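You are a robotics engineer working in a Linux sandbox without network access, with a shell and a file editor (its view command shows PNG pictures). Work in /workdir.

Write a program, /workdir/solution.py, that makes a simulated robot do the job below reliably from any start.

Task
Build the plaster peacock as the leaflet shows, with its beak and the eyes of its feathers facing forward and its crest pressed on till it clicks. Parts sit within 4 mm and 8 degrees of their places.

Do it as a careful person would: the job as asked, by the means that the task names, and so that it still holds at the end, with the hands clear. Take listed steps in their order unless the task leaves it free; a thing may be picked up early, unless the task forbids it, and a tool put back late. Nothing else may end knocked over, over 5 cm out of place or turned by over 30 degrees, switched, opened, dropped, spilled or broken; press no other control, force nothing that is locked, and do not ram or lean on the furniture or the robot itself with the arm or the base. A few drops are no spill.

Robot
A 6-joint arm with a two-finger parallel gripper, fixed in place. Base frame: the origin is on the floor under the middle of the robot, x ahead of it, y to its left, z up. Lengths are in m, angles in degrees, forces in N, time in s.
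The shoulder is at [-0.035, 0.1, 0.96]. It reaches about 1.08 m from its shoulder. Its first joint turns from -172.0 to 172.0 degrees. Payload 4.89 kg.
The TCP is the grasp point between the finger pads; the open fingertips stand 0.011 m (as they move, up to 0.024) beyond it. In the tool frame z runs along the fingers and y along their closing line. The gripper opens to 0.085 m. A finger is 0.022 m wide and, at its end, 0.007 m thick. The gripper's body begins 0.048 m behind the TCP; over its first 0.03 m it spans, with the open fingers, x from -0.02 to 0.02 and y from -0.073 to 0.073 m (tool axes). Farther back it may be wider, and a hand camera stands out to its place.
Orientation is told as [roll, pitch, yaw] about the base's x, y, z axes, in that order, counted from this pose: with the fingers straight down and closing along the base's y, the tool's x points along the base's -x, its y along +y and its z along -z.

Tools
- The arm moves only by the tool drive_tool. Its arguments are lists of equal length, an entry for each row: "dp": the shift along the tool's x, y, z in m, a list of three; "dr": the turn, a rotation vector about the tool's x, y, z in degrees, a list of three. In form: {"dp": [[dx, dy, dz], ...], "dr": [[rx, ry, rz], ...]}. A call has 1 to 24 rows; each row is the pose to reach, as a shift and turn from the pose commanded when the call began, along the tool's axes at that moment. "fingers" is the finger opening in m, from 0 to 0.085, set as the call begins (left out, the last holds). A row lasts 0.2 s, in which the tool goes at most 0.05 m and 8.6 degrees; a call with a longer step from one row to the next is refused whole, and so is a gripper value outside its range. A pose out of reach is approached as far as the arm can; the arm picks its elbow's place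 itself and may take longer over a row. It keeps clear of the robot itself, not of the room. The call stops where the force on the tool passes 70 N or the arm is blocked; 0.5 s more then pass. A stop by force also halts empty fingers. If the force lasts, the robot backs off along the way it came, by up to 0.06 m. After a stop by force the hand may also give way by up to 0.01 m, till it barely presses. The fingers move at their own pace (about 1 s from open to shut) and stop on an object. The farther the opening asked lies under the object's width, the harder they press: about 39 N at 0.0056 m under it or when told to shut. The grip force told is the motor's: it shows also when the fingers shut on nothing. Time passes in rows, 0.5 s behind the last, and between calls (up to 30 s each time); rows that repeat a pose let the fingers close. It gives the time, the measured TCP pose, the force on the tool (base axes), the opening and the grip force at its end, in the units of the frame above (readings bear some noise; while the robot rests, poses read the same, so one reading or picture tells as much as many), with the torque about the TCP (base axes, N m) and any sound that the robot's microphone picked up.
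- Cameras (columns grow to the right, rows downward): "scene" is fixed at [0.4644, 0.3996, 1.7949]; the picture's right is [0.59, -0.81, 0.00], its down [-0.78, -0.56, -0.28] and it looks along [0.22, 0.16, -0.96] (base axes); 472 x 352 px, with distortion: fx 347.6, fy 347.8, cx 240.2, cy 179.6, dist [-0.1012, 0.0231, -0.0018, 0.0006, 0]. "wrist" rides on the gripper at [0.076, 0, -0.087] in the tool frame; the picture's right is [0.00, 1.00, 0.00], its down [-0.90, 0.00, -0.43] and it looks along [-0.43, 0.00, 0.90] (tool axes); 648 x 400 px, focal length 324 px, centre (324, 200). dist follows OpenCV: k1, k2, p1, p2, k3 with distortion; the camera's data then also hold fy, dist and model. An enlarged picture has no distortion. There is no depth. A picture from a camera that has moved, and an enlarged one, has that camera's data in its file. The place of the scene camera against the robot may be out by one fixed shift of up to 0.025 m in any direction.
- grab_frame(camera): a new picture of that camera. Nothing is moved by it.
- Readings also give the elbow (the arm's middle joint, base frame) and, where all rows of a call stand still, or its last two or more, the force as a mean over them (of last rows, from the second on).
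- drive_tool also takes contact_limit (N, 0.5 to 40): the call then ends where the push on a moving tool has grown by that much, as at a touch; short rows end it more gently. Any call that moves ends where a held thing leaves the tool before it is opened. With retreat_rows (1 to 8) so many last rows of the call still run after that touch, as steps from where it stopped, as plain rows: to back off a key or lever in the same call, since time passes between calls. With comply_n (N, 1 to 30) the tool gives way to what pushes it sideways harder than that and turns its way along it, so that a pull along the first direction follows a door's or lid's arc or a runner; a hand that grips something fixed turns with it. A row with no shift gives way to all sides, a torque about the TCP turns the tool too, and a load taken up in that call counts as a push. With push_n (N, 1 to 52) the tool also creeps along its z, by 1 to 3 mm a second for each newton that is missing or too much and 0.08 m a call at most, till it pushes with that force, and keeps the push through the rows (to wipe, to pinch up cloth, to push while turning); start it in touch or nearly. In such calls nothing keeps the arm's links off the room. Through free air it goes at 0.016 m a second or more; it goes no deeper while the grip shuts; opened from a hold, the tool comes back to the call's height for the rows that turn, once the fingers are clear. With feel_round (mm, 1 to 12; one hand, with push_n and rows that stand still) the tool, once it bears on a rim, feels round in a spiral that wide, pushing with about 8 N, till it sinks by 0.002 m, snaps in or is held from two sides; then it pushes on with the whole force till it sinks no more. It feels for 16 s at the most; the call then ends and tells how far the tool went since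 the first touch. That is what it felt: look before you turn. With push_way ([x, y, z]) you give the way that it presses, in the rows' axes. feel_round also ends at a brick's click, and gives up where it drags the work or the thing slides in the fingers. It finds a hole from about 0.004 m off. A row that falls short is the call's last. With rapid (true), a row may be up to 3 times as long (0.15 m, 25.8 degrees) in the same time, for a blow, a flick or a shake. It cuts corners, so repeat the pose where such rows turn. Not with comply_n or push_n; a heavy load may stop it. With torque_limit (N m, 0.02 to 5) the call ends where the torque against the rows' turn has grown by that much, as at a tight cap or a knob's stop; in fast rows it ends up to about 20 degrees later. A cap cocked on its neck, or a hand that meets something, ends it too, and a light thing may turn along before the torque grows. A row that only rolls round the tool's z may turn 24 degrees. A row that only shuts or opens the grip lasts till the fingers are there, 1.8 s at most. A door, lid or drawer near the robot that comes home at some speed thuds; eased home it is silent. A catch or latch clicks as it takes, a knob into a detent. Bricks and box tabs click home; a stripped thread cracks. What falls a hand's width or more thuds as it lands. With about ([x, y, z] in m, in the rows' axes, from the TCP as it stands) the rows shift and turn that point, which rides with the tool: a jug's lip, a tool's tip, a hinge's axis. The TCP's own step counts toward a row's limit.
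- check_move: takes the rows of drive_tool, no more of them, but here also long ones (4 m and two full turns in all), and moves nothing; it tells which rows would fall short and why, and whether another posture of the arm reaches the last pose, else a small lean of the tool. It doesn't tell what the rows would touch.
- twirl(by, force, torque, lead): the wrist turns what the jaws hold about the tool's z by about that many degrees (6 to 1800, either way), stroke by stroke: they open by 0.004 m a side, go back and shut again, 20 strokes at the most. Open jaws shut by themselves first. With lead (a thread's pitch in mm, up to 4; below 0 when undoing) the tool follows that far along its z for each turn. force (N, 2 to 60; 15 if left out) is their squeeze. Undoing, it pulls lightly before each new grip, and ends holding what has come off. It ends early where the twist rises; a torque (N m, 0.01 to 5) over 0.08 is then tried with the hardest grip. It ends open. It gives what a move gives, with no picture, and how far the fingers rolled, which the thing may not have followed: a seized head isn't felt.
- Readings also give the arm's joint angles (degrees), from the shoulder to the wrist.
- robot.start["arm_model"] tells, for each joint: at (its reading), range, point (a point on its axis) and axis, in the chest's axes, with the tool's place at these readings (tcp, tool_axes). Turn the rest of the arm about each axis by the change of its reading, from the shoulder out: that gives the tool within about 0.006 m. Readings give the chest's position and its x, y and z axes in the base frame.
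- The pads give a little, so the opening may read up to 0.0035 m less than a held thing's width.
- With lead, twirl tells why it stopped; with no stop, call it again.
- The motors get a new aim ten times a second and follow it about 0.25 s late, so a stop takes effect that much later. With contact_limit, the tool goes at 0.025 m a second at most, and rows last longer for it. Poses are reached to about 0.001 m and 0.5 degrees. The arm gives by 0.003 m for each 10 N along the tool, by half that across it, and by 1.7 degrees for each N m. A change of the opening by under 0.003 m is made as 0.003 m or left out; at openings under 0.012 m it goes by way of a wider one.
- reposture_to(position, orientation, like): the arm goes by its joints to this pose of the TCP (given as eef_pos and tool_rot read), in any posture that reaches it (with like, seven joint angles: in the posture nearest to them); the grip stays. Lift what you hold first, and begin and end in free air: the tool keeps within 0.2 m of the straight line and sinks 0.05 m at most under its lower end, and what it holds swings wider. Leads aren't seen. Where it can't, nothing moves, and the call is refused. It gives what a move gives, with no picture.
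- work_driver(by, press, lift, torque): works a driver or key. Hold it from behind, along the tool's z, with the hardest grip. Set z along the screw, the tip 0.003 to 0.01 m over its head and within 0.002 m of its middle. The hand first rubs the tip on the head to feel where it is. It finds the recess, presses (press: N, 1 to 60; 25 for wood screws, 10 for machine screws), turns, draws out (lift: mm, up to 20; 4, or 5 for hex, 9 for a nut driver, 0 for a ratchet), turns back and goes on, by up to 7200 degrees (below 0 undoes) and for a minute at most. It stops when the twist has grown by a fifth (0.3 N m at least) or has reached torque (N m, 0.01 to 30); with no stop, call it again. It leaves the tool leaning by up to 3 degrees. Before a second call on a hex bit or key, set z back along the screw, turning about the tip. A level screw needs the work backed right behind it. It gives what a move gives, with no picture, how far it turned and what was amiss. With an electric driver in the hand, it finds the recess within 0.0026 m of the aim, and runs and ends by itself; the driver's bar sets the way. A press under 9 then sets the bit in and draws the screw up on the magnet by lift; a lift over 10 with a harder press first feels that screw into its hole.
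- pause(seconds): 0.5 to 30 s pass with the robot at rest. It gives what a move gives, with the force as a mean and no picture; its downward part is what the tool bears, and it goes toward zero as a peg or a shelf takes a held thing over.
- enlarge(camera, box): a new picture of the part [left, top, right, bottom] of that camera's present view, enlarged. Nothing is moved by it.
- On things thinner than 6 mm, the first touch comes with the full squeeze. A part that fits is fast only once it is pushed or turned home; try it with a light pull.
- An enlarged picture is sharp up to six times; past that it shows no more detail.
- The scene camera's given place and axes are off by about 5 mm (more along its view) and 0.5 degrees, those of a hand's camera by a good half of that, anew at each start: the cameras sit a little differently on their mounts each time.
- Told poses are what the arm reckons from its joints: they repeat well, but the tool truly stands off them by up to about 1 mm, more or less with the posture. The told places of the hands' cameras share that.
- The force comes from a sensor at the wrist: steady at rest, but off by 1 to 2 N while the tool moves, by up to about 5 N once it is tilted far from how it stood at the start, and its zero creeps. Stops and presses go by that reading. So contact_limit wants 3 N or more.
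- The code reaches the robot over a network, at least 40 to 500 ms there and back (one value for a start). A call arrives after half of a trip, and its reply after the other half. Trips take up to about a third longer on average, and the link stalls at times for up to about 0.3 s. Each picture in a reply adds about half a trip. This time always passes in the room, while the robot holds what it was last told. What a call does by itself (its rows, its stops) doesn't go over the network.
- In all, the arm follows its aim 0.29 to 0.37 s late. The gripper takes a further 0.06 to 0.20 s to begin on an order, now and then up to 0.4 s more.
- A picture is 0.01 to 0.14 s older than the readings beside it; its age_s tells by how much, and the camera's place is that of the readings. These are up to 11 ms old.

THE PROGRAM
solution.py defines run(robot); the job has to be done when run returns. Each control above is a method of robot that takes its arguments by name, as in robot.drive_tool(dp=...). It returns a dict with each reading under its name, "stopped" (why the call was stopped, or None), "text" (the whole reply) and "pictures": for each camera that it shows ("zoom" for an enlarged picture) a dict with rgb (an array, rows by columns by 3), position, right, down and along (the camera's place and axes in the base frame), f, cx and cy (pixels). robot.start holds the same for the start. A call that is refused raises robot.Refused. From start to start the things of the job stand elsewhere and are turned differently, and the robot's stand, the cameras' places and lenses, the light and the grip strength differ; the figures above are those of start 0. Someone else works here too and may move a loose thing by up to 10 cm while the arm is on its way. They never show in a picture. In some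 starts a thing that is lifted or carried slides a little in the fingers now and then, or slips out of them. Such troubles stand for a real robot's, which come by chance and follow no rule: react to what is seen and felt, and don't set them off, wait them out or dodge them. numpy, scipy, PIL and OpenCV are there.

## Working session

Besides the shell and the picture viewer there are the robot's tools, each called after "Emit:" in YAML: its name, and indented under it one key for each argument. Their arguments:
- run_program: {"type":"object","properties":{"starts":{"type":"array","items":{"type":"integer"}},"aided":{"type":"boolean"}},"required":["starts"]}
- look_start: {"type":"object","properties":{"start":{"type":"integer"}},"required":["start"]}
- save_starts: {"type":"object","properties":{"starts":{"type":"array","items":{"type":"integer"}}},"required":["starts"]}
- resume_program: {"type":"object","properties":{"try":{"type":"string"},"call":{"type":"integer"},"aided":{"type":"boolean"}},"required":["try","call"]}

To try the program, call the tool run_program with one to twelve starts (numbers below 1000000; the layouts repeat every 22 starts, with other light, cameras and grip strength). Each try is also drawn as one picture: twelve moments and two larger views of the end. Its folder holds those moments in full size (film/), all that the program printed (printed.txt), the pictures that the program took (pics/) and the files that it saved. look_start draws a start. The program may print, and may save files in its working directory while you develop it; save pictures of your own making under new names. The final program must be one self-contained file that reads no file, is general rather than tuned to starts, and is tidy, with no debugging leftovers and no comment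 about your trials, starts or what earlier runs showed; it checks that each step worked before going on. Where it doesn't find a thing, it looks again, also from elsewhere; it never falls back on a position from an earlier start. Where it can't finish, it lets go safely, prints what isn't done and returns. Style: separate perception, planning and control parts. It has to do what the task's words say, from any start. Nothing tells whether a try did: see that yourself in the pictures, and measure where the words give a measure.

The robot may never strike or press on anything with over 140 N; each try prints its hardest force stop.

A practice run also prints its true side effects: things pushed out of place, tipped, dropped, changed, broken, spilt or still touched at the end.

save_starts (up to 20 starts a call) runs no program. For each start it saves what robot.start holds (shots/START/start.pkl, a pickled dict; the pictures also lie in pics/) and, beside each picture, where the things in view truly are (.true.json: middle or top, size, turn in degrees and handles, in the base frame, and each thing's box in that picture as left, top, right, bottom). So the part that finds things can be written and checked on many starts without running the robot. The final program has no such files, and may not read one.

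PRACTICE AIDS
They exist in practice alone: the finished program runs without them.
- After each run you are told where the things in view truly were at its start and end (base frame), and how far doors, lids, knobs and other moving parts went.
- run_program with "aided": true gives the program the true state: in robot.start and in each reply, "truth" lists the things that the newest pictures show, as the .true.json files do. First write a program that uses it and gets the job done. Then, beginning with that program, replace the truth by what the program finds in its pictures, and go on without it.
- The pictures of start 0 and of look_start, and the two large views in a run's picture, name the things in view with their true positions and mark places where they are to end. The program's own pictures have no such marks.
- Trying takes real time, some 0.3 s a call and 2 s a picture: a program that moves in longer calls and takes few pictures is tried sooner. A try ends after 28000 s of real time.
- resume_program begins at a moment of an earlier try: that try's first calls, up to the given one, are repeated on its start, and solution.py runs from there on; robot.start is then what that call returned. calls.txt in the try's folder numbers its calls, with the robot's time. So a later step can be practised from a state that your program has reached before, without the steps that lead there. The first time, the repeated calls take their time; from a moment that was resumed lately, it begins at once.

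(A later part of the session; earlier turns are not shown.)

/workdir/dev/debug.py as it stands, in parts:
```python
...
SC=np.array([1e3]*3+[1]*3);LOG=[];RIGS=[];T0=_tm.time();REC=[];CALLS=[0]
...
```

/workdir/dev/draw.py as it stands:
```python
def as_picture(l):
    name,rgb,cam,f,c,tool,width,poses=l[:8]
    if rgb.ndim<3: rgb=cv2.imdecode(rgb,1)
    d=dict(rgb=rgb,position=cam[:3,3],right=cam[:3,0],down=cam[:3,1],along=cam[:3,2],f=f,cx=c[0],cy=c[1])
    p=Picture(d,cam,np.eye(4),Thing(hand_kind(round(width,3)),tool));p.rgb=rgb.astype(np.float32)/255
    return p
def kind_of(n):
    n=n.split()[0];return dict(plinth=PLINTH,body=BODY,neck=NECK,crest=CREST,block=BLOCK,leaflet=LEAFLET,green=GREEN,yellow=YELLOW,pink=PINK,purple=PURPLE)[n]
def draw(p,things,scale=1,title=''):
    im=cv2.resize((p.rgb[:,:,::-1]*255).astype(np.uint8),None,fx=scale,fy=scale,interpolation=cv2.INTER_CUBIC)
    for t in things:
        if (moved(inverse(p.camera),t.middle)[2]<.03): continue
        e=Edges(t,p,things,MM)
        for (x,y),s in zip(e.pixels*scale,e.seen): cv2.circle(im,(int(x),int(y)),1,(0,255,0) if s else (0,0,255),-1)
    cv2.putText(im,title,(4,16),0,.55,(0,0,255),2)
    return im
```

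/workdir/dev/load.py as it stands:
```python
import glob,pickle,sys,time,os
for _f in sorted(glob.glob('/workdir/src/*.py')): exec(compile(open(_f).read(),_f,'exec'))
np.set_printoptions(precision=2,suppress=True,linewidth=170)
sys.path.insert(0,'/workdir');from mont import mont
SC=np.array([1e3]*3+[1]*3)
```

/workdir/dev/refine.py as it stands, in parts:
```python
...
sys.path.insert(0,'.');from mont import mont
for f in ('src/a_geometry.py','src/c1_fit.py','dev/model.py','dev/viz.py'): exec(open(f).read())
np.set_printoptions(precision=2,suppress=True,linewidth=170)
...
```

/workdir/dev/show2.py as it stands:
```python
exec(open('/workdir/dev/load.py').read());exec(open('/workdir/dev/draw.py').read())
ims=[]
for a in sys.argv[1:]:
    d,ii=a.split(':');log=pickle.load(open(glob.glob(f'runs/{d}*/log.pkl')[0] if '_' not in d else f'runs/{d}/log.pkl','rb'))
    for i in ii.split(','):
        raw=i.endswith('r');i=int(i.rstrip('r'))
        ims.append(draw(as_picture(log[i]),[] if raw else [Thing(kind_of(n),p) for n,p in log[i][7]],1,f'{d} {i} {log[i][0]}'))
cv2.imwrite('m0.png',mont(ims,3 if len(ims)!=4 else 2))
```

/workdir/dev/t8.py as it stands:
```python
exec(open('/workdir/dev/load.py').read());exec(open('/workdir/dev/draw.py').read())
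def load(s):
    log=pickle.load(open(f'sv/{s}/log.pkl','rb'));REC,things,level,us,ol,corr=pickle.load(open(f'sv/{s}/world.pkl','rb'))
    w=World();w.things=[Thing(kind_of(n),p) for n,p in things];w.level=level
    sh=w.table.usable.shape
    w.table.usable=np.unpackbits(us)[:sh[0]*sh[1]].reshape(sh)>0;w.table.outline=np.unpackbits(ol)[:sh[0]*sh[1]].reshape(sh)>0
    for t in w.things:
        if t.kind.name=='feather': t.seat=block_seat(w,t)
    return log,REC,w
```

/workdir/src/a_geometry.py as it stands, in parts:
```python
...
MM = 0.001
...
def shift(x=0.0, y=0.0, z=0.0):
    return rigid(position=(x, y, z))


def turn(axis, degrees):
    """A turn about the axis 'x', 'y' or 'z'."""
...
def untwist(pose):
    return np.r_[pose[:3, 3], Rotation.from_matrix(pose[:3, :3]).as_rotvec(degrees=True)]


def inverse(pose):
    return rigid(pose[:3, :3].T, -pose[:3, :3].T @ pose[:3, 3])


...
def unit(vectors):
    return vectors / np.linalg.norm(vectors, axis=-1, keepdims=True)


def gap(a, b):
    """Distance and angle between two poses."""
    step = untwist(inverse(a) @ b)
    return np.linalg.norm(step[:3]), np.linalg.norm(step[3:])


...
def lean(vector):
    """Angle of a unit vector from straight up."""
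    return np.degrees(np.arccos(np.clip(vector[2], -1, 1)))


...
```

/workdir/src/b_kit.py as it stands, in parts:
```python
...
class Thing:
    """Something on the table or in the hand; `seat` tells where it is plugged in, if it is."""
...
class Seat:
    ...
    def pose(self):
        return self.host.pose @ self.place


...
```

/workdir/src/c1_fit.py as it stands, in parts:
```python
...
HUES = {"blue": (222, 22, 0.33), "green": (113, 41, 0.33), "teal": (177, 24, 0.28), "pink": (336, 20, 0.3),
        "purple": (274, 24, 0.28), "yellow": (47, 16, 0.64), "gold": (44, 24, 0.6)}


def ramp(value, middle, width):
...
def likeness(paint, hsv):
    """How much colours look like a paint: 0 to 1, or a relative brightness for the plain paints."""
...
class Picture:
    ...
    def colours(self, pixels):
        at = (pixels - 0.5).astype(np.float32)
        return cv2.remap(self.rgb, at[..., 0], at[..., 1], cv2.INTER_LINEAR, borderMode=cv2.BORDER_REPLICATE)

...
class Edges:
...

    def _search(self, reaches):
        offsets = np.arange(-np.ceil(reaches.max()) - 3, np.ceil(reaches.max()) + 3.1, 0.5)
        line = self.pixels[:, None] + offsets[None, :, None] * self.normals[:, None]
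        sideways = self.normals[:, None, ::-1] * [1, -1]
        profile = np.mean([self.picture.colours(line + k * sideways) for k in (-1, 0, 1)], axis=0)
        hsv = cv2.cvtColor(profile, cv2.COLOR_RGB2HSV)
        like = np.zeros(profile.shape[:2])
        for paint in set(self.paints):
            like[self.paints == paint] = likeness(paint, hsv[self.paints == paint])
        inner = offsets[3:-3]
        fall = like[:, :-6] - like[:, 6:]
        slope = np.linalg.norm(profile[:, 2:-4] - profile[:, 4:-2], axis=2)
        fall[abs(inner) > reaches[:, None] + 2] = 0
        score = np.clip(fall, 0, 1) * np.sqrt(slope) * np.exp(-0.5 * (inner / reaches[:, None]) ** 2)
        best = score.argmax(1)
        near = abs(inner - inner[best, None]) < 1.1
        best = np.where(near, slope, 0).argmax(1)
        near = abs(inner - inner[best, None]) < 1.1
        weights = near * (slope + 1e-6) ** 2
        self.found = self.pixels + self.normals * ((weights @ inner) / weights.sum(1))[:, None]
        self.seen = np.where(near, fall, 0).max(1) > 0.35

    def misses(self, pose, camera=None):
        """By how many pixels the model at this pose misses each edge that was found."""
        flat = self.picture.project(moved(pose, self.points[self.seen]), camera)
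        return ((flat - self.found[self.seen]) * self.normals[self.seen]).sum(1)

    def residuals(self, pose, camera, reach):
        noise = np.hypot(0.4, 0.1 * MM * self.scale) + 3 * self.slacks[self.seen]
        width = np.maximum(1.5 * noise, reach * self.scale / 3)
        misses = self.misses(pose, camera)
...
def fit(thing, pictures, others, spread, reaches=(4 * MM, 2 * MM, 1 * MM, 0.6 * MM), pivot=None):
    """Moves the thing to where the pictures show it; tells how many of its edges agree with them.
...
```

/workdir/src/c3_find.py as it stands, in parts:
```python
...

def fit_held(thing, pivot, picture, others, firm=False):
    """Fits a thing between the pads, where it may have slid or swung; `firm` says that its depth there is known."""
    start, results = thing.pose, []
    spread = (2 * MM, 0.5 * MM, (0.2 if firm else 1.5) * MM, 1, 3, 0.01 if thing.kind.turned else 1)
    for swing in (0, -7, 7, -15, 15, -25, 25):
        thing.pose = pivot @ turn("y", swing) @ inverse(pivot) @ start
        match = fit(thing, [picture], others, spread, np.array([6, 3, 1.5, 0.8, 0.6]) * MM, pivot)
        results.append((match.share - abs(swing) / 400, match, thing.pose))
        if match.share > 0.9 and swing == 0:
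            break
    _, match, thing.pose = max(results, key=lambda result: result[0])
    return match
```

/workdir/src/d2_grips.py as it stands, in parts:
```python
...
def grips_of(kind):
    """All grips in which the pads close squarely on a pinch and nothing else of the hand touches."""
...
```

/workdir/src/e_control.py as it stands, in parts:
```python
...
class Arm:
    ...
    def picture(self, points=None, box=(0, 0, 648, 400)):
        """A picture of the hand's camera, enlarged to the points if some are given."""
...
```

Emit:
run_program:
  starts: [3,0]

```text
start 3: the program ran to its end; ended at 490 s after 300 calls; force stops 0; side effects: none; picture: runs/019_start3/film.png
truly, at the start (base frame, m): peacock plinth middle [0.46, 0.601, 0.788], turned -45.0 degrees; peacock body middle [0.435, 0.433, 0.761], turned -113.0 degrees; peacock neck middle [0.572, 0.376, 0.784], turned -83.0 degrees; green tail feather middle [0.353, 0.842, 0.81], turned -20.0 degrees; yellow tail feather middle [0.751, 0.474, 0.81], turned -37.0 degrees; pink tail feather middle [0.24, 0.884, 0.81], turned -20.0 degrees; purple tail feather middle [0.799, 0.438, 0.81], turned -37.0 degrees; pink tail feather middle [0.703, 0.51, 0.81], turned -37.0 degrees; yellow tail feather middle [0.409, 0.822, 0.81], turned -20.0 degrees; green tail feather middle [0.297, 0.863, 0.81], turned -20.0 degrees; peacock crest middle [0.54, 0.427, 0.749], turned -114.0 degrees
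truly, at the end (base frame, m): peacock plinth middle [0.46, 0.601, 0.788], turned -45.0 degrees; peacock body middle [0.435, 0.433, 0.761], turned -113.0 degrees; peacock neck middle [0.572, 0.376, 0.784], turned -83.0 degrees; green tail feather middle [0.551, 0.57, 0.821], turned -45.0 degrees; yellow tail feather middle [0.356, 0.841, 0.81], turned -110.0 degrees; pink tail feather middle [0.24, 0.884, 0.81], turned -20.0 degrees; purple tail feather middle [0.799, 0.438, 0.81], turned -37.0 degrees; pink tail feather middle [0.703, 0.51, 0.81], turned -37.0 degrees; yellow tail feather middle [0.409, 0.822, 0.81], turned -20.0 degrees; green tail feather middle [0.428, 0.692, 0.821], turned -45.0 degrees; peacock crest middle [0.54, 0.427, 0.749], turned -114.0 degrees
Trouble: the yellow feather does not find its seat.
Trouble: the yellow feather does not find its seat.
Trouble: the yellow feather does not find its seat.
Trouble: the yellow feather is not where it was.
Not done: yellow feather, pink feather, purple feather, body, neck, crest.

start 0: the program ran to its end; ended at 578 s after 359 calls; force stops 0; side effects: none; picture: runs/019_start0/film.png
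truly, at the start (base frame, m): peacock plinth middle [0.581, 0.662, 0.788], turned -147.0 degrees; peacock body middle [0.485, 0.512, 0.761], turned -152.0 degrees; peacock neck middle [0.914, 0.384, 0.784], turned -160.0 degrees; green tail feather middle [0.363, 0.737, 0.81], turned -51.0 degrees; yellow tail feather middle [0.701, 0.405, 0.81], turned -47.0 degrees; pink tail feather middle [0.287, 0.83, 0.81], turned -51.0 degrees; purple tail feather middle [0.742, 0.361, 0.81], turned -47.0 degrees; pink tail feather middle [0.66, 0.449, 0.81], turned -47.0 degrees; yellow tail feather middle [0.401, 0.691, 0.81], turned -51.0 degrees; green tail feather middle [0.325, 0.784, 0.81], turned -51.0 degrees; peacock crest middle [0.749, 0.622, 0.749], turned 162.0 degrees; drying block middle [0.344, 0.761, 0.755], turned -51.0 degrees; drying block middle [0.681, 0.427, 0.755], turned -47.0 degrees
truly, at the end (base frame, m): peacock plinth middle [0.551, 0.633, 0.788], turned -37.0 degrees; peacock body middle [0.485, 0.512, 0.761], turned -152.0 degrees; peacock neck middle [0.914, 0.384, 0.784], turned -160.0 degrees; green tail feather middle [0.505, 0.72, 0.822], turned -37.0 degrees; yellow tail feather middle [0.701, 0.405, 0.81], turned -47.0 degrees; pink tail feather middle [0.291, 0.826, 0.81], turned -51.0 degrees; purple tail feather middle [0.742, 0.361, 0.81], turned -47.0 degrees; pink tail feather middle [0.66, 0.449, 0.81], turned -47.0 degrees; yellow tail feather middle [0.403, 0.689, 0.81], turned 129.0 degrees; green tail feather middle [0.644, 0.614, 0.821], turned -37.0 degrees; peacock crest middle [0.749, 0.622, 0.749], turned 162.0 degrees
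Trouble: the green feather does not find its seat.
Trouble: the green feather does not find its seat.
The green feather does not sit right.
Trouble: the yellow feather does not find its seat.
Not done: yellow feather, pink feather, purple feather, body, neck, crest.
```

```bash
cd /workdir; grep -v "^ *[0-9]* c[0-9]* *#.*on_table" runs/019_start3/debug.txt | cut -c1-130 | head -90
```

```text
   0 c0 STOCK
  10 c6   #0 recognise plinth 0.80 at [463.  609.9 779. ] yaw -45 up 1.00
  65 c35   missing [] blocks 2 corr [-2.6 -3.7 -4.8 -0.3  0.3  0.3]
  74 c35 TAKE green feather 2 [353.8 843.3 810.6]
  88 c40     #[23] fit_seated green feather 0.94/82 [-0.1  0.5 -0.3  0.1  0.6 -0.8]
  93 c44   close_on green feather cost 0.03 tool [   0.    -0.3   94.    15.7    0.  -179.3] w 8.1/8.7 sq 21
  98 c46     #[24] fit_held green feather 0.88/102 [ 0.4 -0.3  1.1  0.1 -0.8 -0.4]
  98 c46 PUT green feather 2
 111 c51     #[26] fit_held green feather 0.89/109 [ 0.3  0.  -0.4  0.  -1.2  0.2]
 113 c52     nose 4 False off [ 0.4 -0.  30.3  0.1 -0.1 -0.2] F [ 1.8 -2.   2.7] sq 20
 114 c53     #[27] fit_held green feather 0.87/97 [-0.4 -0.2  0.1 -0.1  0.4 -0.2]
 116 c54     nose 4 False off [ 0.1 -0.4 27.1 -0.3 -0.1 -0. ] F [ 1.7 -2.1  2.8] sq 21
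 125 c56     nose 5 True off [ 0.1 -0.1  1.7  0.1  0.   0. ] F [ 1.8 -1.9  3.8] sq 21
 128 c57     nose push_home 8 touched; short by [-0.6  0.6 -4.5  0.   0.   0. ] F [ 1.2 -4.5  0.5]
 133 c60     #[28] fit_seated green feather 0.93/73 [-0.1  0.2  0.6 -0.2  3.  -0.3]
 133 c60 TAKE green feather 1 [296.4 861.7 810.6]
 148 c66     #[30] fit_seated green feather 0.96/81 [ 0.1 -0.6 -0.7 -0.3 -1.1  0.3]
 156 c70   close_on green feather cost 0.22 tool [  4.1  -0.3 105.3  -0.   20.    0. ] w 8.1/8.7 sq 20
 162 c72     #[31] fit_held green feather 0.94/93 [-0.8 -0.4  0.7 -0.1  0.8 -0.5]
 162 c72 PUT green feather 1
 175 c76     #[33] fit_held green feather 0.91/94 [-0.3  0.  -0.5  0.1  1.1  0.6]
 178 c77     nose 4 False off [-1.3  0.1 30.7 -0.2  0.3 -0. ] F [-2.8  1.3  3.1] sq 20
 179 c78     #[34] fit_held green feather 0.93/87 [ 0.7  0.   0.4 -0.1 -0.2 -0.4]
 182 c79     nose 4 False off [ 0.5  0.3 27.1  0.1 -0.   0.3] F [-3.4  1.9  3.2] sq 19
 192 c81     nose 5 True off [ 0.1 -0.3  1.2  0.  -0.   0.3] F [-3.4  1.7  4.1] sq 20
 205 c85     #[35] fit_seated green feather 1.00/82 [ 0.8 -0.3  1.3  0.2 -3.1  0.1]
 205 c85 TAKE yellow feather 2 [749.2 471.9 810.4]
 216 c91     #[37] fit_seated yellow feather 0.94/35 [-0.5 -0.2 -0.5  0.   1.1 -0.2]
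 223 c95   close_on yellow feather cost 0.00 tool [   0.    -0.3   94.    -0.     0.  -180. ] w 8.1/8.7 sq 20
 229 c97     #[38] fit_held yellow feather 0.72/82 [ 20.1  -0.7   3.5  -0.2 -15.4   0.6]
 229 c97 PUT yellow feather 2
 255 c103     #[40] fit_held yellow feather 0.71/73 [11.4  0.7 -3.7  0.4 -7.3 -0. ]
 261 c106     #[42] fit_held yellow feather 0.77/74 [ 0.2  0.4  1.5  0.2 -0.5 -0.1]
 267 c107     nose 4 False off [-0.3  0.  31.6  0.1 -0.1  0.2] F [1.5 0.8 2.4] sq 20
 268 c108     #[43] fit_held yellow feather 0.75/75 [-4.4 -0.   0.6  0.   2.3 -0.2]
 272 c109     nose 4 False off [-1.5 -0.3 25.7 -0.3  0.6 -0.1] F [-1.8  0.8  1. ] sq 20
 275 c110     nose 5 True off [-1.6 -0.3 23.6 -0.3  0.7 -0.1] F [-1.6  1.2  2.3] sq 20
 278 c111     #[44] fit_held yellow feather 0.81/74 [-0.5 -0.3 -0.2 -0.2  0.5 -0.1]
 280 c112     nose 8 False off [-3.1 -0.3 27.9 -0.4  1.1 -0.1] F [-1.4  0.8  0.8] sq 20
 282 c113     nose 4 False off [ 0.9 -0.4 27.5  0.1 -0.2 -0. ] F [-1.5  1.   1. ] sq 20
 286 c114     nose 5 True off [ 0.5  0.  25.2  0.1 -0.1 -0. ] F [-1.6  1.2  2.1] sq 20
 288 c115     nose 8 False off [ 0.9 -0.4 28.9  0.1 -0.2 -0. ] F [-1.6  1.   1.1] sq 20
 291 c116     nose 4 False off [ 1.   0.6 27.2  0.1 -0.2 -0. ] F [-1.8  1.2  1.2] sq 20
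 293 c117     nose 5 True off [ 1.4  0.4 25.1  0.1  0.1 -0. ] F [-1.8  1.3  2. ] sq 20
 296 c118     nose 8 False off [ 1.4  0.2 28.9  0.1 -0.1 -0. ] F [-1.7  1.3  0.9] sq 20
 298 c119     nose 4 False off [-1.8 -0.3 27.2  0.1  0.3 -0. ] F [-1.4  0.8  0.5] sq 21
 302 c120     nose 5 True off [-2.1  0.4 24.7  0.   0.6  0.1] F [-2.1  1.   2.2] sq 20
 304 c121     nose 8 False off [-1.  -0.3 28.4  0.1 -0.  -0. ] F [-1.8  0.7  0.7] sq 20
 307 c122     nose 4 False off [ 0.   1.8 26.8  0.1 -0.  -0. ] F [-2.   0.9  1. ] sq 20
 310 c123     nose 5 True off [-0.3  2.  25.1  0.1  0.2 -0. ] F [-2.1  0.9  2.3] sq 20
 312 c124     nose 8 False off [-0.5  2.2 28.9  0.1 -0.  -0. ] F [-1.7  1.   0.8] sq 20
 314 c125     nose 4 False off [ 0.  -0.4 26.7  0.1 -0.  -0. ] F [-1.6  1.   0.9] sq 20
 317 c126     nose 5 True off [-0.3 -1.3 24.8  0.1  0.2 -0. ] F [-2.1  1.1  2.1] sq 20
 320 c127     nose 8 False off [-0.1 -1.4 28.8  0.1 -0.  -0. ] F [-1.8  0.8  0.9] sq 20
 322 c128     nose 4 False off [ 2.8 -0.1 27.2  0.1 -0.  -0. ] F [-1.9  1.   1.2] sq 20
 325 c129     nose 5 True off [ 2.4  0.2 25.3  0.1  0.1 -0. ] F [-1.9  1.3  2.1] sq 20
 327 c130     nose 8 False off [ 2.5 -0.6 29.5  0.1 -0.  -0. ] F [-1.9  1.2  0.5] sq 20
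 329 c131     nose 4 False off [-2.1  0.4 26.5  0.1 -0.  -0. ] F [-1.4  1.   0.9] sq 20
 332 c132     nose 5 True off [-2.8  0.4 24.5  0.1  0.1 -0. ] F [-2.   1.1  2.2] sq 20
 335 c133     nose 8 False off [-2.4  0.9 28.   0.1 -0.  -0. ] F [-1.5  1.2  1. ] sq 20
 337 c134     nose 4 False off [-0.7  2.3 27.5 -0.3  0.3 -0.1] F [-1.7  1.   0.9] sq 20
 341 c135     nose 5 True off [-0.8  2.  24.9 -0.3  0.4 -0.1] F [-1.7  1.2  1.9] sq 20
 344 c136     nose 8 False off [-0.9  2.3 28.5 -0.4  0.3 -0. ] F [-1.2  1.   0.6] sq 21
 346 c137     nose 4 False off [ 0.3 -2.8 27.5  0.1 -0.2  0.3] F [-1.7  1.5  0.9] sq 20
 349 c138     nose 5 True off [-0.1 -2.8 24.8  0.   0.1  0.2] F [-1.5  1.4  2.2] sq 20
 352 c139     nose 8 False off [ 0.3 -3.3 28.4  0.  -0.   0.2] F [-1.7  1.1  0.9] sq 20
 352 c139 TROUBLE the yellow feather does not find its seat
 355 c140     nose 12 False off [-0.  -3.4 49.   0.  -0.   0.2] F [-1.9  1.1  0.6] sq 20
 355 c140 STOCK
 389 c149     #[47, 48] fit_seated green feather 1.00/414 [-0.8 -0.   0.9 -0.1  3.1 -0.4]
 389 c149     #[47, 48] fit_seated green feather 0.99/210 [ 0.9  0.1  1.   0.2 -3.2 -0.7]
 389 c149     #[47, 48] fit_seated green feather 1.00/398 [ 0.3 -0.1  1.   0.4 -3.   0.6]
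 389 c149     #[47, 48] fit_seated green feather 0.99/195 [-0.2 -0.   1.  -0.4  3.   1.1]
 431 c163   missing [] blocks 2 corr [-2.6 -3.7 -4.8 -0.3  0.3  0.3]
 431 c163 PUT yellow feather 2
 444 c167     #[61] fit_held yellow feather 0.76/74 [-1.2 -0.1 -1.9 -0.   0.3 -0.2]
 448 c168     nose 4 False off [ 0.5 -0.8 31.1 -0.3  0.2  0.1] F [-2.   1.1  1.3] sq 20
 449 c169     #[62] fit_held yellow feather 0.81/68 [ 19.2  -1.6  -1.6  -0.9 -11.8   0.1]
 452 c170     nose 4 True off [12.  -1.6 27.5 -0.7 -6.9  0. ] F [-0.9  0.7  0.1] sq 20
 457 c171     nose 5 True off [ 8.3 -1.  20.8 -0.4 -4.6 -0.3] F [-1.4  0.8  1.8] sq 20
 459 c172     #[63] fit_held yellow feather 0.79/77 [-14.8   1.1   2.3   0.6   9.2  -0.3]
 462 c173     nose 8 False off [-6.4 -0.3 28.8  0.1  4.5 -0.7] F [-1.3  0.6  0.8] sq 19
 463 c174     nose 4 False off [-0.6  0.5 27.7  0.   0.  -0.1] F [-1.4  0.7  0.9] sq 20
 466 c175     nose 5 True off [-0.4  0.5 26.5  0.   0.1 -0.1] F [-1.9  0.8  1.7] sq 21
 468 c176     nose 8 False off [ 0.2  0.  30.2  0.   0.1 -0.1] F [-1.5  0.8  0.7] sq 20
 470 c177     nose 4 False off [ 0.1  0.5 27.6  0.   0.1 -0.1] F [-1.5  0.9  1.2] sq 20
 474 c178     nose 5 True off [ 1.  -0.3 26.6  0.   0.1 -0.1] F [-1.4  1.3  2.5] sq 20
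 476 c179     nose 8 False off [ 0.9  0.4 30.6  0.   0.  -0.1] F [-1.2  0.9  0.9] sq 20
 478 c180     nose 4 False off [-1.  -0.5 26.7  0.   0.1 -0.1] F [-1.5  0.6  1.2] sq 20
 481 c181     nose 5 True off [-1.4 -0.5 26.2  0.   0.1 -0.1] F [-1.9  1.1  2.2] sq 20
```

```bash
cd /workdir; python dev/show2.py 019_start3:38,38r,43,43r; grep -v "on_table\|nose [48]" runs/019_start0/debug.txt | cut -c1-120 | grep -A1 -v "nose" | head -70
```

```text
   0 c0 STOCK
  62 c34   missing [] blocks 2 corr [ 1.9 -1.2 -4.2 -0.1  0.1 -0.1]
  72 c34 SLIDE [ 580.9  662.4  740.1   -0.    -0.  -146.6] [550.9 632.4 740.1   0.    0.  -36.6]
  92 c44   close_on plinth cost 0.00 tool [ 0.  41.8 80.  -0.   0.   0. ] w 22.1/22.4 sq 19
 113 c53 TAKE green feather 2 [362.3 737.1 809.7]
 121 c58     #[27] fit_seated green feather 0.93/40 [ 0.4 -0.1 -1.1  0.1 -1.9  0.3]
 128 c62   close_on green feather cost 0.37 tool [  6.   -0.3 104.4  -0.   30.    0. ] w 7.9/8.7 sq 30
 133 c64     #[28] fit_held green feather 0.88/90 [-0.1 -0.6  1.5 -0.2  0.6 -0.7]
 133 c64 PUT green feather 2
 148 c69     #[30] fit_held green feather 0.91/102 [-1.4  0.4  0.3  0.2  1.6  0.6]
 154 c71     #[31] fit_held green feather 0.88/105 [ 0.7 -0.1 -0.   0.1 -0.5  0.6]
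 168 c74     nose 5 True off [-0.5 -0.4  1.7 -0.   0.1  0.1] F [-1.   0.6  0.7] sq 30
--
 178 c78     #[32] fit_seated green feather 0.89/99 [ 0.8  1.   1.6  0.2 -3.2 -0.8]
 178 c78 TAKE green feather 1 [325.4 782.7 810.1]
 191 c84     #[34] fit_seated green feather 0.95/57 [-0.3 -0.3 -2.3 -0.   2.5  0.1]
 199 c88   close_on green feather cost 0.12 tool [   0.    -0.3   94.    31.3    0.  -177.3] w 7.9/8.7 sq 29
 206 c90     #[35] fit_held green feather 0.90/101 [ 5.6 -0.3 -2.  -0.1 -3.9 -0.8]
 206 c90 PUT green feather 1
 220 c94     #[37] fit_held green feather 0.92/98 [-2.3  0.2  3.7  0.2  0.9 -0.2]
 225 c96     #[38] fit_held green feather 0.90/80 [ 3.5 -0.2  0.4 -0.1 -1.9 -0. ]
 231 c98     nose 5 True off [-0.  -0.1 19.4 -0.1 -0.1  0. ] F [-0.3  0.1  0.4] sq 29
 233 c99     #[39] fit_held green feather 0.88/72 [ 2.7  0.1 -0.2  0.  -2.3  0.1]
 241 c102     nose 5 True off [-0.3  0.3 19.6  0.1  0.2  0. ] F [ 0.2 -0.5  0.5] sq 29
--
 304 c127 TROUBLE the green feather does not find its seat
 308 c128     nose 12 False off [-0.2 -2.5 44.8  0.  -0.   0.1] F [-0.2 -0.6 -1. ] sq 29
 308 c128 STOCK
 343 c137     #[42, 43] fit_seated green feather 1.00/411 [ 0.3  0.5  0.9  0.3 -2.9  0.2]
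 343 c137     #[42, 43] fit_seated green feather 1.00/209 [ 0.1 -0.9  0.8 -0.6  2.6  0.4]
 382 c152   missing [] blocks 2 corr [ 1.9 -1.2 -4.2 -0.1  0.1 -0.1]
 382 c152 PUT green feather 1
 400 c157     #[57] fit_held green feather 0.79/97 [-4.8 -0.2 -0.  -0.2  3.1  0.5]
 405 c159     #[58] fit_held green feather 0.75/83 [ 5.  -0.1 -1.6 -0.  -3.6 -0.2]
 411 c161     nose 5 True off [ 2.  -0.8 20.4 -0.2 -0.1  0.2] F [1.  1.  0.6] sq 29
 412 c162     #[59] fit_held green feather 0.83/83 [ 2.  -0.1 -0.3 -0.1 -1.6  0.1]
 419 c165     nose 5 True off [ 0.2  0.  21.1 -0.1 -0.1 -0.2] F [0.9 0.9 0.5] sq 29
--
 478 c190 TROUBLE the green feather does not find its seat
 482 c191     nose 12 False off [-0.  -2.  45.1  0.2 -0.1  0.2] F [ 0.5  0.1 -1. ] sq 30
 482 c191 STOCK
 511 c199     #[62, 63] fit_seated green feather 0.99/410 [-0.3  1.3  0.5  0.3 -2.7  0.3]
 511 c199     #[62, 63] fit_seated green feather 1.00/207 [ 1.1 -2.   0.3 -0.5  2.4  0.7]
 547 c214   missing [] blocks 2 corr [ 1.9 -1.2 -4.2 -0.1  0.1 -0.1]
 547 c214 PUT green feather 1
 563 c219     #[77] fit_held green feather 0.77/96 [-3.7  0.4  0.6  0.2  1.1  1. ]
 567 c221     #[78] fit_held green feather 0.78/88 [ 9.9 -0.1 -2.4  0.  -6.8 -0.4]
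 576 c223     nose 5 True off [-0.1  0.2  4.9  0.2  0.1  0.1] F [-0.  -0.2  1.1] sq 29
--
 585 c227     #[79] fit_seated green feather 0.97/73 [-0.7  0.  -2.1 -0.3  2.6 -0. ]
 585 c227 TAKE green feather 2 [507.8 718.8 820.9]
 592 c231   #81 recognise crest 0.67 at [365.6 641.6 748.2] yaw 131 up 0.13
 594 c232     #[82] fit_seated green feather 0.98/52 [ 0.3  0.3  1.4  0.2 -0.8  0.8]
 601 c236   close_on green feather cost 0.47 tool [ 0.  -0.3 94.  -0.  40.   0. ] w 7.9/8.7 sq 29
 607 c238     #[83] fit_held green feather 0.83/118 [-0.2 -0.3 -2.   0.1 -1.2  0.3]
 607 c238 PUT green feather 2
 612 c241   #85 recognise crest 0.63 at [364.9 632.5 748.5] yaw 136 up 0.12
 614 c242     #[86] fit_held green feather 0.89/116 [ 0.6  0.1  0.3  0.1 -2.6  0.3]
 619 c244     #[87] fit_held green feather 0.91/112 [ 0.4 -0.2  0.1 -0.  -0.6  0.4]
 634 c247     nose 5 True off [-0.2  0.3  1.8 -0.   0.1 -0.1] F [-0.2  0.4  0.1] sq 19
 643 c251     #[88] fit_seated green feather 0.98/55 [-0.2  0.5  1.7  0.6  0.1  0.8]
 644 c251 TAKE green feather 1 [361.7 738.6 807.9]
 650 c255     #[90] fit_seated green feather 1.00/61 [-0.6  0.7 -2.  -0.1  3.5  0.3]
 658 c259   close_on green feather cost 0.12 tool [   0.    -0.3   94.    31.3    0.  -177.3] w 7.9/8.7 sq 29
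 664 c261     #[91] fit_held green feather 0.87/100 [-0.8 -0.3  1.2 -0.1 -0.8 -0.6]
 664 c261 PUT green feather 1
 689 c268     #[94] fit_held green feather 0.82/103 [ 0.3  0.1 -3.   0.1 -0.7  0.1]
 694 c270     #[95] fit_held green feather 0.86/101 [ 0.   0.  -0.6  0.  -0.2  0.1]
 709 c273     nose 5 True off [-0.2  0.3 -0.3 -0.  -0.1  0. ] F [ 1.5  0.7 -0.4] sq 29
 720 c277     #[96] fit_seated green feather 0.97/80 [-0.6  0.  -1.1  0.   3.6  0.2]
```

View /workdir/m0.png

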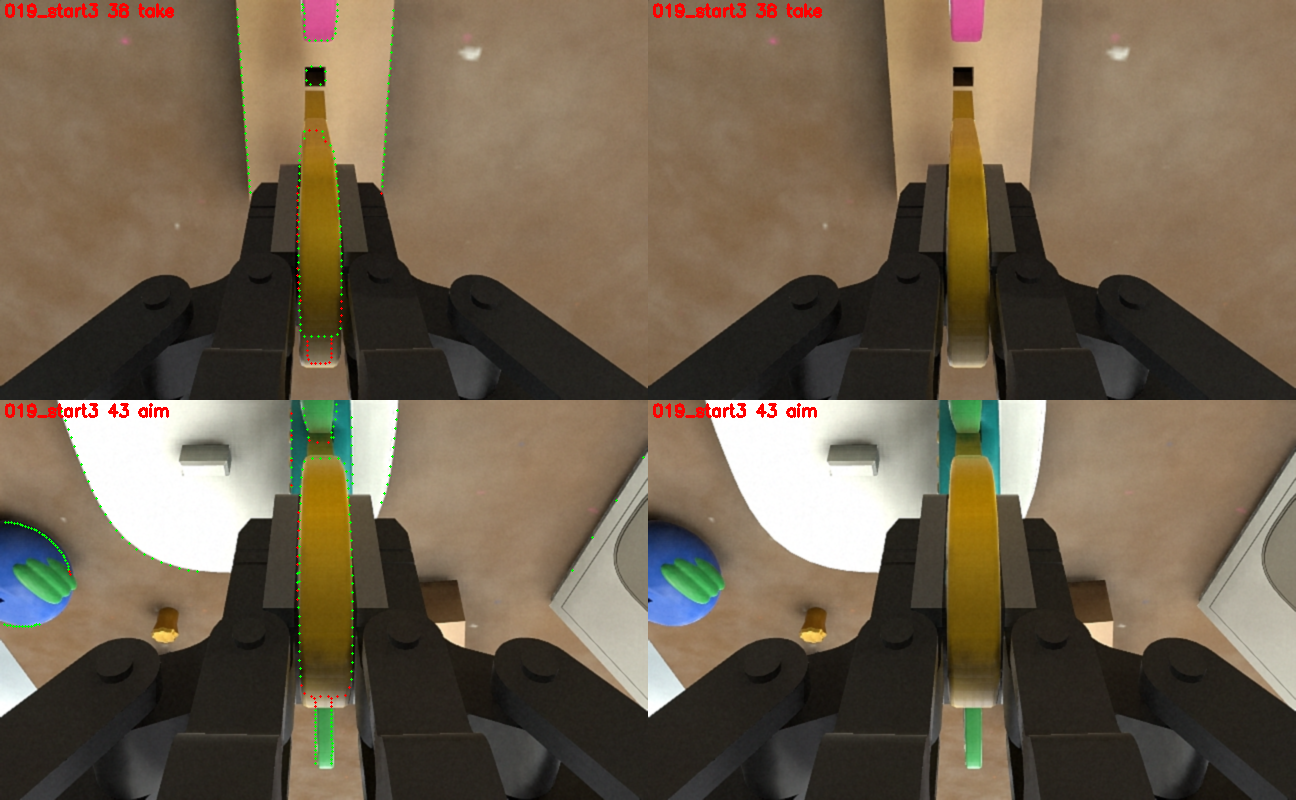

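```bash
cd /workdir; python dev/show2.py 019_start3:39r,40,42,62 019_start0:35,38; sed -n 96,112p runs/019_start3/calls.txt
```

```text
96 179.1 s drive_tool
97 179.1 s enlarge
98 184.3 s drive_tool
99 187.4 s drive_tool
100 191.2 s drive_tool
101 193.7 s drive_tool
102 193.8 s enlarge
103 193.9 s enlarge
104 196.1 s drive_tool
105 196.2 s enlarge
106 196.3 s enlarge
107 198.8 s drive_tool
108 198.9 s enlarge
109 200.9 s drive_tool
110 202.7 s drive_tool
111 202.7 s enlarge
112 204.5 s drive_tool
```

View /workdir/m0.png

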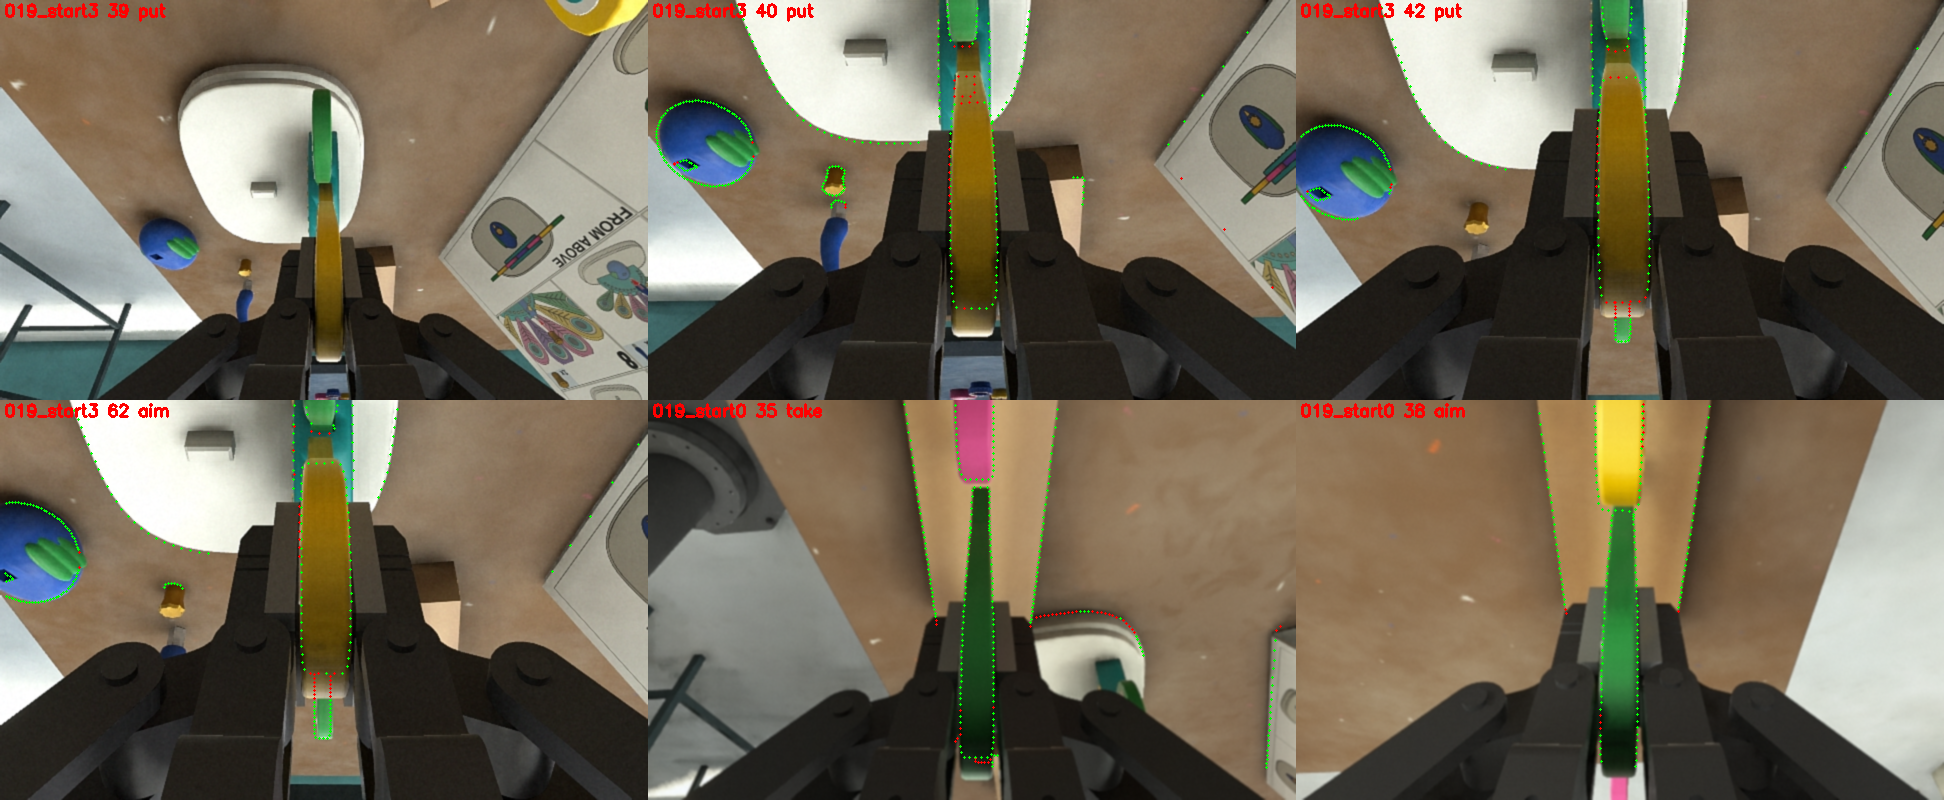

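```bash
cd /workdir; ls shots/0 shots/0/pics 2>/dev/null | head; python - <<'E'
import json,glob
f=glob.glob('shots/0/**/*wrist*.true.json',recursive=True)[0]
print(json.dumps(json.load(open(f)))[:900])
E
grep -n "nose 5" runs/019_start0/debug.txt | sed -n 2,13p | cut -c1-110; grep "#\[3[3-9]\] on_t" runs/019_start0/debug.txt
```

```text
shots/0:
pics
start.pkl

shots/0/pics:
000_scene.json
000_scene.png
000_scene.true.json
000_wrist.json
000_wrist.png
{"time_s": 0.0, "things": [{"name": "peacock plinth", "centre": [0.581, 0.662, 0.788], "size": [0.211, 0.156, 0.096], "yaw": -147.0, "tilt": 0, "foot_top_z": [0.74, 0.836], "box": [369, 182, 500, 322]}, {"name": "peacock body", "centre": [0.485, 0.512, 0.761], "size": [0.05, 0.074, 0.043], "yaw": -152.0, "tilt": 0, "foot_top_z": [0.74, 0.783], "box": [307, 173, 361, 218]}, {"name": "peacock neck", "centre": [0.914, 0.384, 0.784], "size": [0.021, 0.033, 0.089], "yaw": -160.0, "tilt": 0, "foot_top_z": [0.74, 0.829], "box": [255, 393, 263, 400]}, {"name": "green tail feather", "centre": [0.363, 0.737, 0.81], "size": [0.041, 0.008, 0.12], "yaw": -51.0, "tilt": 0, "foot_top_z": [0.75, 0.87], "box": [534, 92, 625, 130]}, {"name": "yellow tail feather", "centre": [0.701, 0.405, 0.81], "size": [0.041, 0.008, 0.12], "yaw": -47.0, "tilt": 0, "foot_top_z": [0.75, 0.87], "box": [240, 321, 267, 388]}
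35: 231 c98     nose 5 True off [-0.  -0.1 19.4 -0.1 -0.1  0. ] F [-0.3  0.1  0.4] sq 29
40: 241 c102     nose 5 True off [-0.3  0.3 19.6  0.1  0.2  0. ] F [ 0.2 -0.5  0.5] sq 29
43: 247 c105     nose 5 True off [ 0.8  0.3 19.4  0.   0.1  0.1] F [ 0.3 -0.4  0.2] sq 29
46: 254 c108     nose 5 True off [-0.4 -0.8 19.6  0.  -0.4 -0.4] F [-0.4 -0.7  0.8] sq 29
49: 262 c111     nose 5 True off [ 0.1  0.3 19.7 -0.4  0.1  0.1] F [-0.2 -0.5  0.1] sq 29
52: 271 c114     nose 5 True off [-0.1 -1.  19.7  0.   0.1  0.1] F [-0.  -0.6  0.3] sq 29
55: 279 c117     nose 5 True off [ 2.3  0.6 19.5  0.   0.1  0.1] F [-0.9  0.2  0.8] sq 28
58: 287 c120     nose 5 True off [-2.4 -0.5 19.6  0.   0.1  0.1] F [-0.4 -0.5 -0.1] sq 30
61: 295 c123     nose 5 True off [ 0.7  2.8 19.4  0.  -0.  -0.4] F [ 0.2 -0.4  0.6] sq 29
64: 302 c126     nose 5 True off [-0.3 -2.8 19.6  0.  -0.   0.1] F [-0.1 -0.4  0.6] sq 29
83: 411 c161     nose 5 True off [ 2.  -0.8 20.4 -0.2 -0.1  0.2] F [1.  1.  0.6] sq 29
88: 419 c165     nose 5 True off [ 0.2  0.  21.1 -0.1 -0.1 -0.2] F [0.9 0.9 0.5] sq 29
 190 c83     #[33] on_table block 0.96/100 [-2.3  0.2 -0.  -0.  -0.1  0.1]
 220 c94     #[36] on_table block 0.94/89 [ 0.  -0.1  0.   0.  -0.   0.1]
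 225 c96     #[38] on_table block 0.95/60 [-0.  -0.1  0.   0.   0.  -0. ]
 233 c99     #[39] on_table block 1.00/53 [ 0.  0.  0.  0. -0.  0.]
```

```bash
cd /workdir; cat dev/t10.py; python dev/t10.py 2>&1 | tail -12 | cut -c1-250; cp -r src /tmp/src_before_sharp
```

```text
exec(open('/workdir/dev/t8.py').read())
from multiprocessing import Pool
def one(s):
    log,REC,w=load(s);out=[]
    for i,n,point,level,others in REC:
        if n=='plinth': continue
        p=as_picture(log[i]);k=kind_of(n);others=[Thing(kind_of(a),b) for a,b in others]
        t,sc=recognise(k,p,point,level,others)
        near=min(w.all_of(k),key=lambda o:np.linalg.norm(o.middle-t.middle))
        d=np.linalg.norm(near.middle-t.middle);a=0 if k is CREST and t.pose[2,2]>.9 else gap(near.pose,t.pose)[1]
        out.append((s,i,n,sc,d*1e3,a))
    return out
with Pool(2) as P: R=sum(P.map(one,range(22)),[])
for n in sorted({r[2] for r in R}):
    good=[r for r in R if r[2]==n and r[4]<6 and r[5]<8];bad=[r for r in R if r[2]==n and r not in good]
    print(n,'good',np.sort([r[3] for r in good])[:8],len(good))
    print('    bad',[(r[0],r[1],round(r[3],2),round(r[4]),round(r[5])) for r in sorted(bad,key=lambda r:-r[3]) if r[3]>.5 or r[4]<40][:10])
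crest good [0.85 0.87 0.87 0.88 0.88 0.88 0.88 0.89] 28
    bad []
green feather good [0.63 0.75 0.78 0.81 0.81 0.84 0.84 0.85] 57
    bad [(17, 30, np.float64(0.66), 6, 9), (15, 22, np.float64(0.59), 12, 175)]
neck good [0.77 0.78 0.85 0.85 0.87 0.87 0.87 0.87] 23
    bad []
pink feather good [0.79 0.82 0.83 0.84 0.85 0.86 0.86 0.86] 44
    bad []
purple feather good [0.67 0.72 0.72 0.75 0.76 0.77 0.78 0.79] 24
    bad []
yellow feather good [0.76 0.79 0.81 0.84 0.85 0.86 0.87 0.87] 44
    bad []
```

```bash
cd /workdir; python - <<'E'
s=open('src/c1_fit.py').read()
a=s.index('    def _search(self, reaches):');b=s.index('    def misses(self')
s=s[:a]+'''    def _search(self, reaches):
        """Looks along each normal for a sharp step where the paint ends. Glare pales a paint's rim, but smoothly."""
        span = np.ceil(reaches.max()) + 6
        offsets = np.arange(-span - np.ceil(GLARE * self.scale), span + 0.1, 0.5)
        line = self.pixels[:, None] + offsets[None, :, None] * self.normals[:, None]
        sideways = self.normals[:, None, ::-1] * [1, -1]
        profile = np.mean([self.picture.colours(line + k * sideways) for k in (-1, 0, 1)], axis=0)

        def rise(values, samples):
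            return np.roll(values, -samples, 1) - np.roll(values, samples, 1)

        step = rise(profile, 3) + 1e-6
        sharpness = ((3 * step - rise(profile, 9)) * unit(step)).sum(2) / 2
        fading = np.cumsum(5 * np.maximum(sharpness - 0.012, 0) + 0.2 / (GLARE * self.scale), axis=1)
        hsv, like = cv2.cvtColor(profile, cv2.COLOR_RGB2HSV), np.zeros(profile.shape[:2])
        for paint in set(self.paints):
            rows = self.paints == paint
            like[rows] = likeness(paint, hsv[rows])
            if paint in HUES:
                like[rows] = np.maximum.accumulate(like[rows] + fading[rows], axis=1) - fading[rows]
        fall = -rise(like, 3) * (abs(offsets) < reaches[:, None] + 2) * (sharpness > 0.01)
        slope = np.linalg.norm(rise(profile, 1), axis=2)
        score = np.clip(fall, 0, 1) * np.sqrt(slope) * np.exp(-0.5 * (offsets / reaches[:, None]) ** 2)
        best = np.where(abs(offsets - offsets[score.argmax(1), None]) < 1.6, slope, 0).argmax(1)
        near = abs(offsets - offsets[best, None]) < 1.1
        weights = near * (slope + 1e-6) ** 2
        self.found = self.pixels + self.normals * ((weights @ offsets) / weights.sum(1))[:, None]
        self.seen = np.where(near, fall, 0).max(1) > 0.35

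'''+s[b:]
s=s.replace('''        "purple": (274, 24, 0.28), "yellow": (47, 16, 0.64), "gold": (44, 24, 0.6)}
''','''        "purple": (274, 24, 0.28), "yellow": (47, 16, 0.64), "gold": (44, 24, 0.6)}
GLARE = 5 * MM
''')
open('src/c1_fit.py','w').write(s)
s=open('src/c3_find.py').read()
a=s.index('def fit_held(')
s=s[:a]+'''def fit_held(thing, pivot, picture, others, firm=False):
    """Fits a thing between the pads, where it may have slid or swung; `firm` says that its depth there is known."""
    start, results = thing.pose, []
    spread = (2 * MM, 0.5 * MM, (0.2 if firm else 1.5) * MM, 1, 3, 0.01 if thing.kind.turned else 1)
    for swing in (0, -5, 5, -10, 10, -17, 17, -25, 25):
        thing.pose = pivot @ turn("y", swing) @ inverse(pivot) @ start
        match = fit(thing, [picture], others, spread, np.array([6, 3, 1.5, 0.8, 0.6]) * MM, pivot)
        results.append((match.evidence - gap(start, thing.pose)[1] / 2, match, thing.pose))
        if match.share > 0.97:
            break
    _, match, thing.pose = max(results, key=lambda result: result[0])
    return match
'''
open('src/c3_find.py','w').write(s)
E
cat > dev/t18.py <<'E'
exec(open('/workdir/dev/t8.py').read())
# in-hand fits from the nominal grip: run, picture, name, tilt, spot
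ims=[]
C=[('019_start3',38,'yellow',0,0,180),('019_start3',40,'yellow',0,0,180),('019_start3',42,'yellow',0,0,180),('019_start0',35,'green',20,0,180),('019_start0',38,'green',20,0,180),('018_start3',24,'green',10,0,180)]
for run,i,n,tilt,spot,_ in C:
    log=pickle.load(open(f'runs/{run}/log.pkl','rb'));p=as_picture(log[i]);things=[Thing(kind_of(a),b) for a,b in log[i][7]];tool=log[i][5]
    t=min(things,key=lambda t:np.linalg.norm(t.middle-tool[:3,3]))
    g=min((g for g in grips_of(t.kind) if abs(lean(-g.tool[:3,2])-tilt)<1 and g.shows_peg and g.touch[2,3]==0),key=lambda g:gap(t.pose@g.tool,tool)[1]);t.pose=p0=tool@inverse(g.tool)
    t0=time.time();m=fit_held(t,tool@g.touch,p,things);print(i,m,untwist(inverse(p0@shift(z=.094))@t.pose@shift(z=.094))*SC,time.time()-t0)
    ims.append(cv2.resize(draw(p,[t],2,str(i))[:,460:840],None,fx=.8,fy=.8))
cv2.imwrite('m0.png',np.hstack(ims))
E
python dev/t18.py;  python dev/t10.py 2>&1 | sed 's/np.float64//g' | cut -c1-250
```

```text
38 Match(found=np.int64(71), expected=102) [-2.06 -0.4   3.8   0.05 -1.74  0.34] 0.5296692848205566
40 Match(found=np.int64(64), expected=95) [-2.46 -0.44 -0.34  0.05 -1.82  0.14] 0.6132533550262451
42 Match(found=np.int64(58), expected=83) [ -4.86  -0.45  -1.85   0.2  -11.34   0.08] 0.5781781673431396
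35 Match(found=np.int64(81), expected=97) [-0.23 -0.3   1.18 -0.01 -2.14 -1.14] 0.509343147277832
38 Match(found=np.int64(68), expected=80) [-0.58 -0.26  1.9   0.03 -1.61 -0.97] 0.4871227741241455
24 Match(found=np.int64(86), expected=101) [-1.08 -0.25 -0.09  0.08 -1.03 -0.17] 0.5370626449584961
body good [0.81 0.84 0.84 0.84 0.85 0.86 0.87 0.89] 22
    bad []
crest good [0.85 0.85 0.85 0.86 0.86 0.86 0.86 0.86] 28
    bad []
green feather good [0.63 0.73 0.78 0.82 0.82 0.84 0.85 0.85] 57
    bad [(17, 30, (0.64), 7, 8), (15, 22, (0.54), 12, 171)]
neck good [0.8  0.82 0.84 0.85 0.86 0.86 0.87 0.87] 23
    bad []
pink feather good [0.78 0.81 0.82 0.83 0.85 0.85 0.85 0.85] 44
    bad []
purple feather good [0.67 0.71 0.74 0.74 0.77 0.78 0.78 0.8 ] 24
    bad []
yellow feather good [0.76 0.79 0.8  0.83 0.85 0.85 0.85 0.85] 44
    bad []
```

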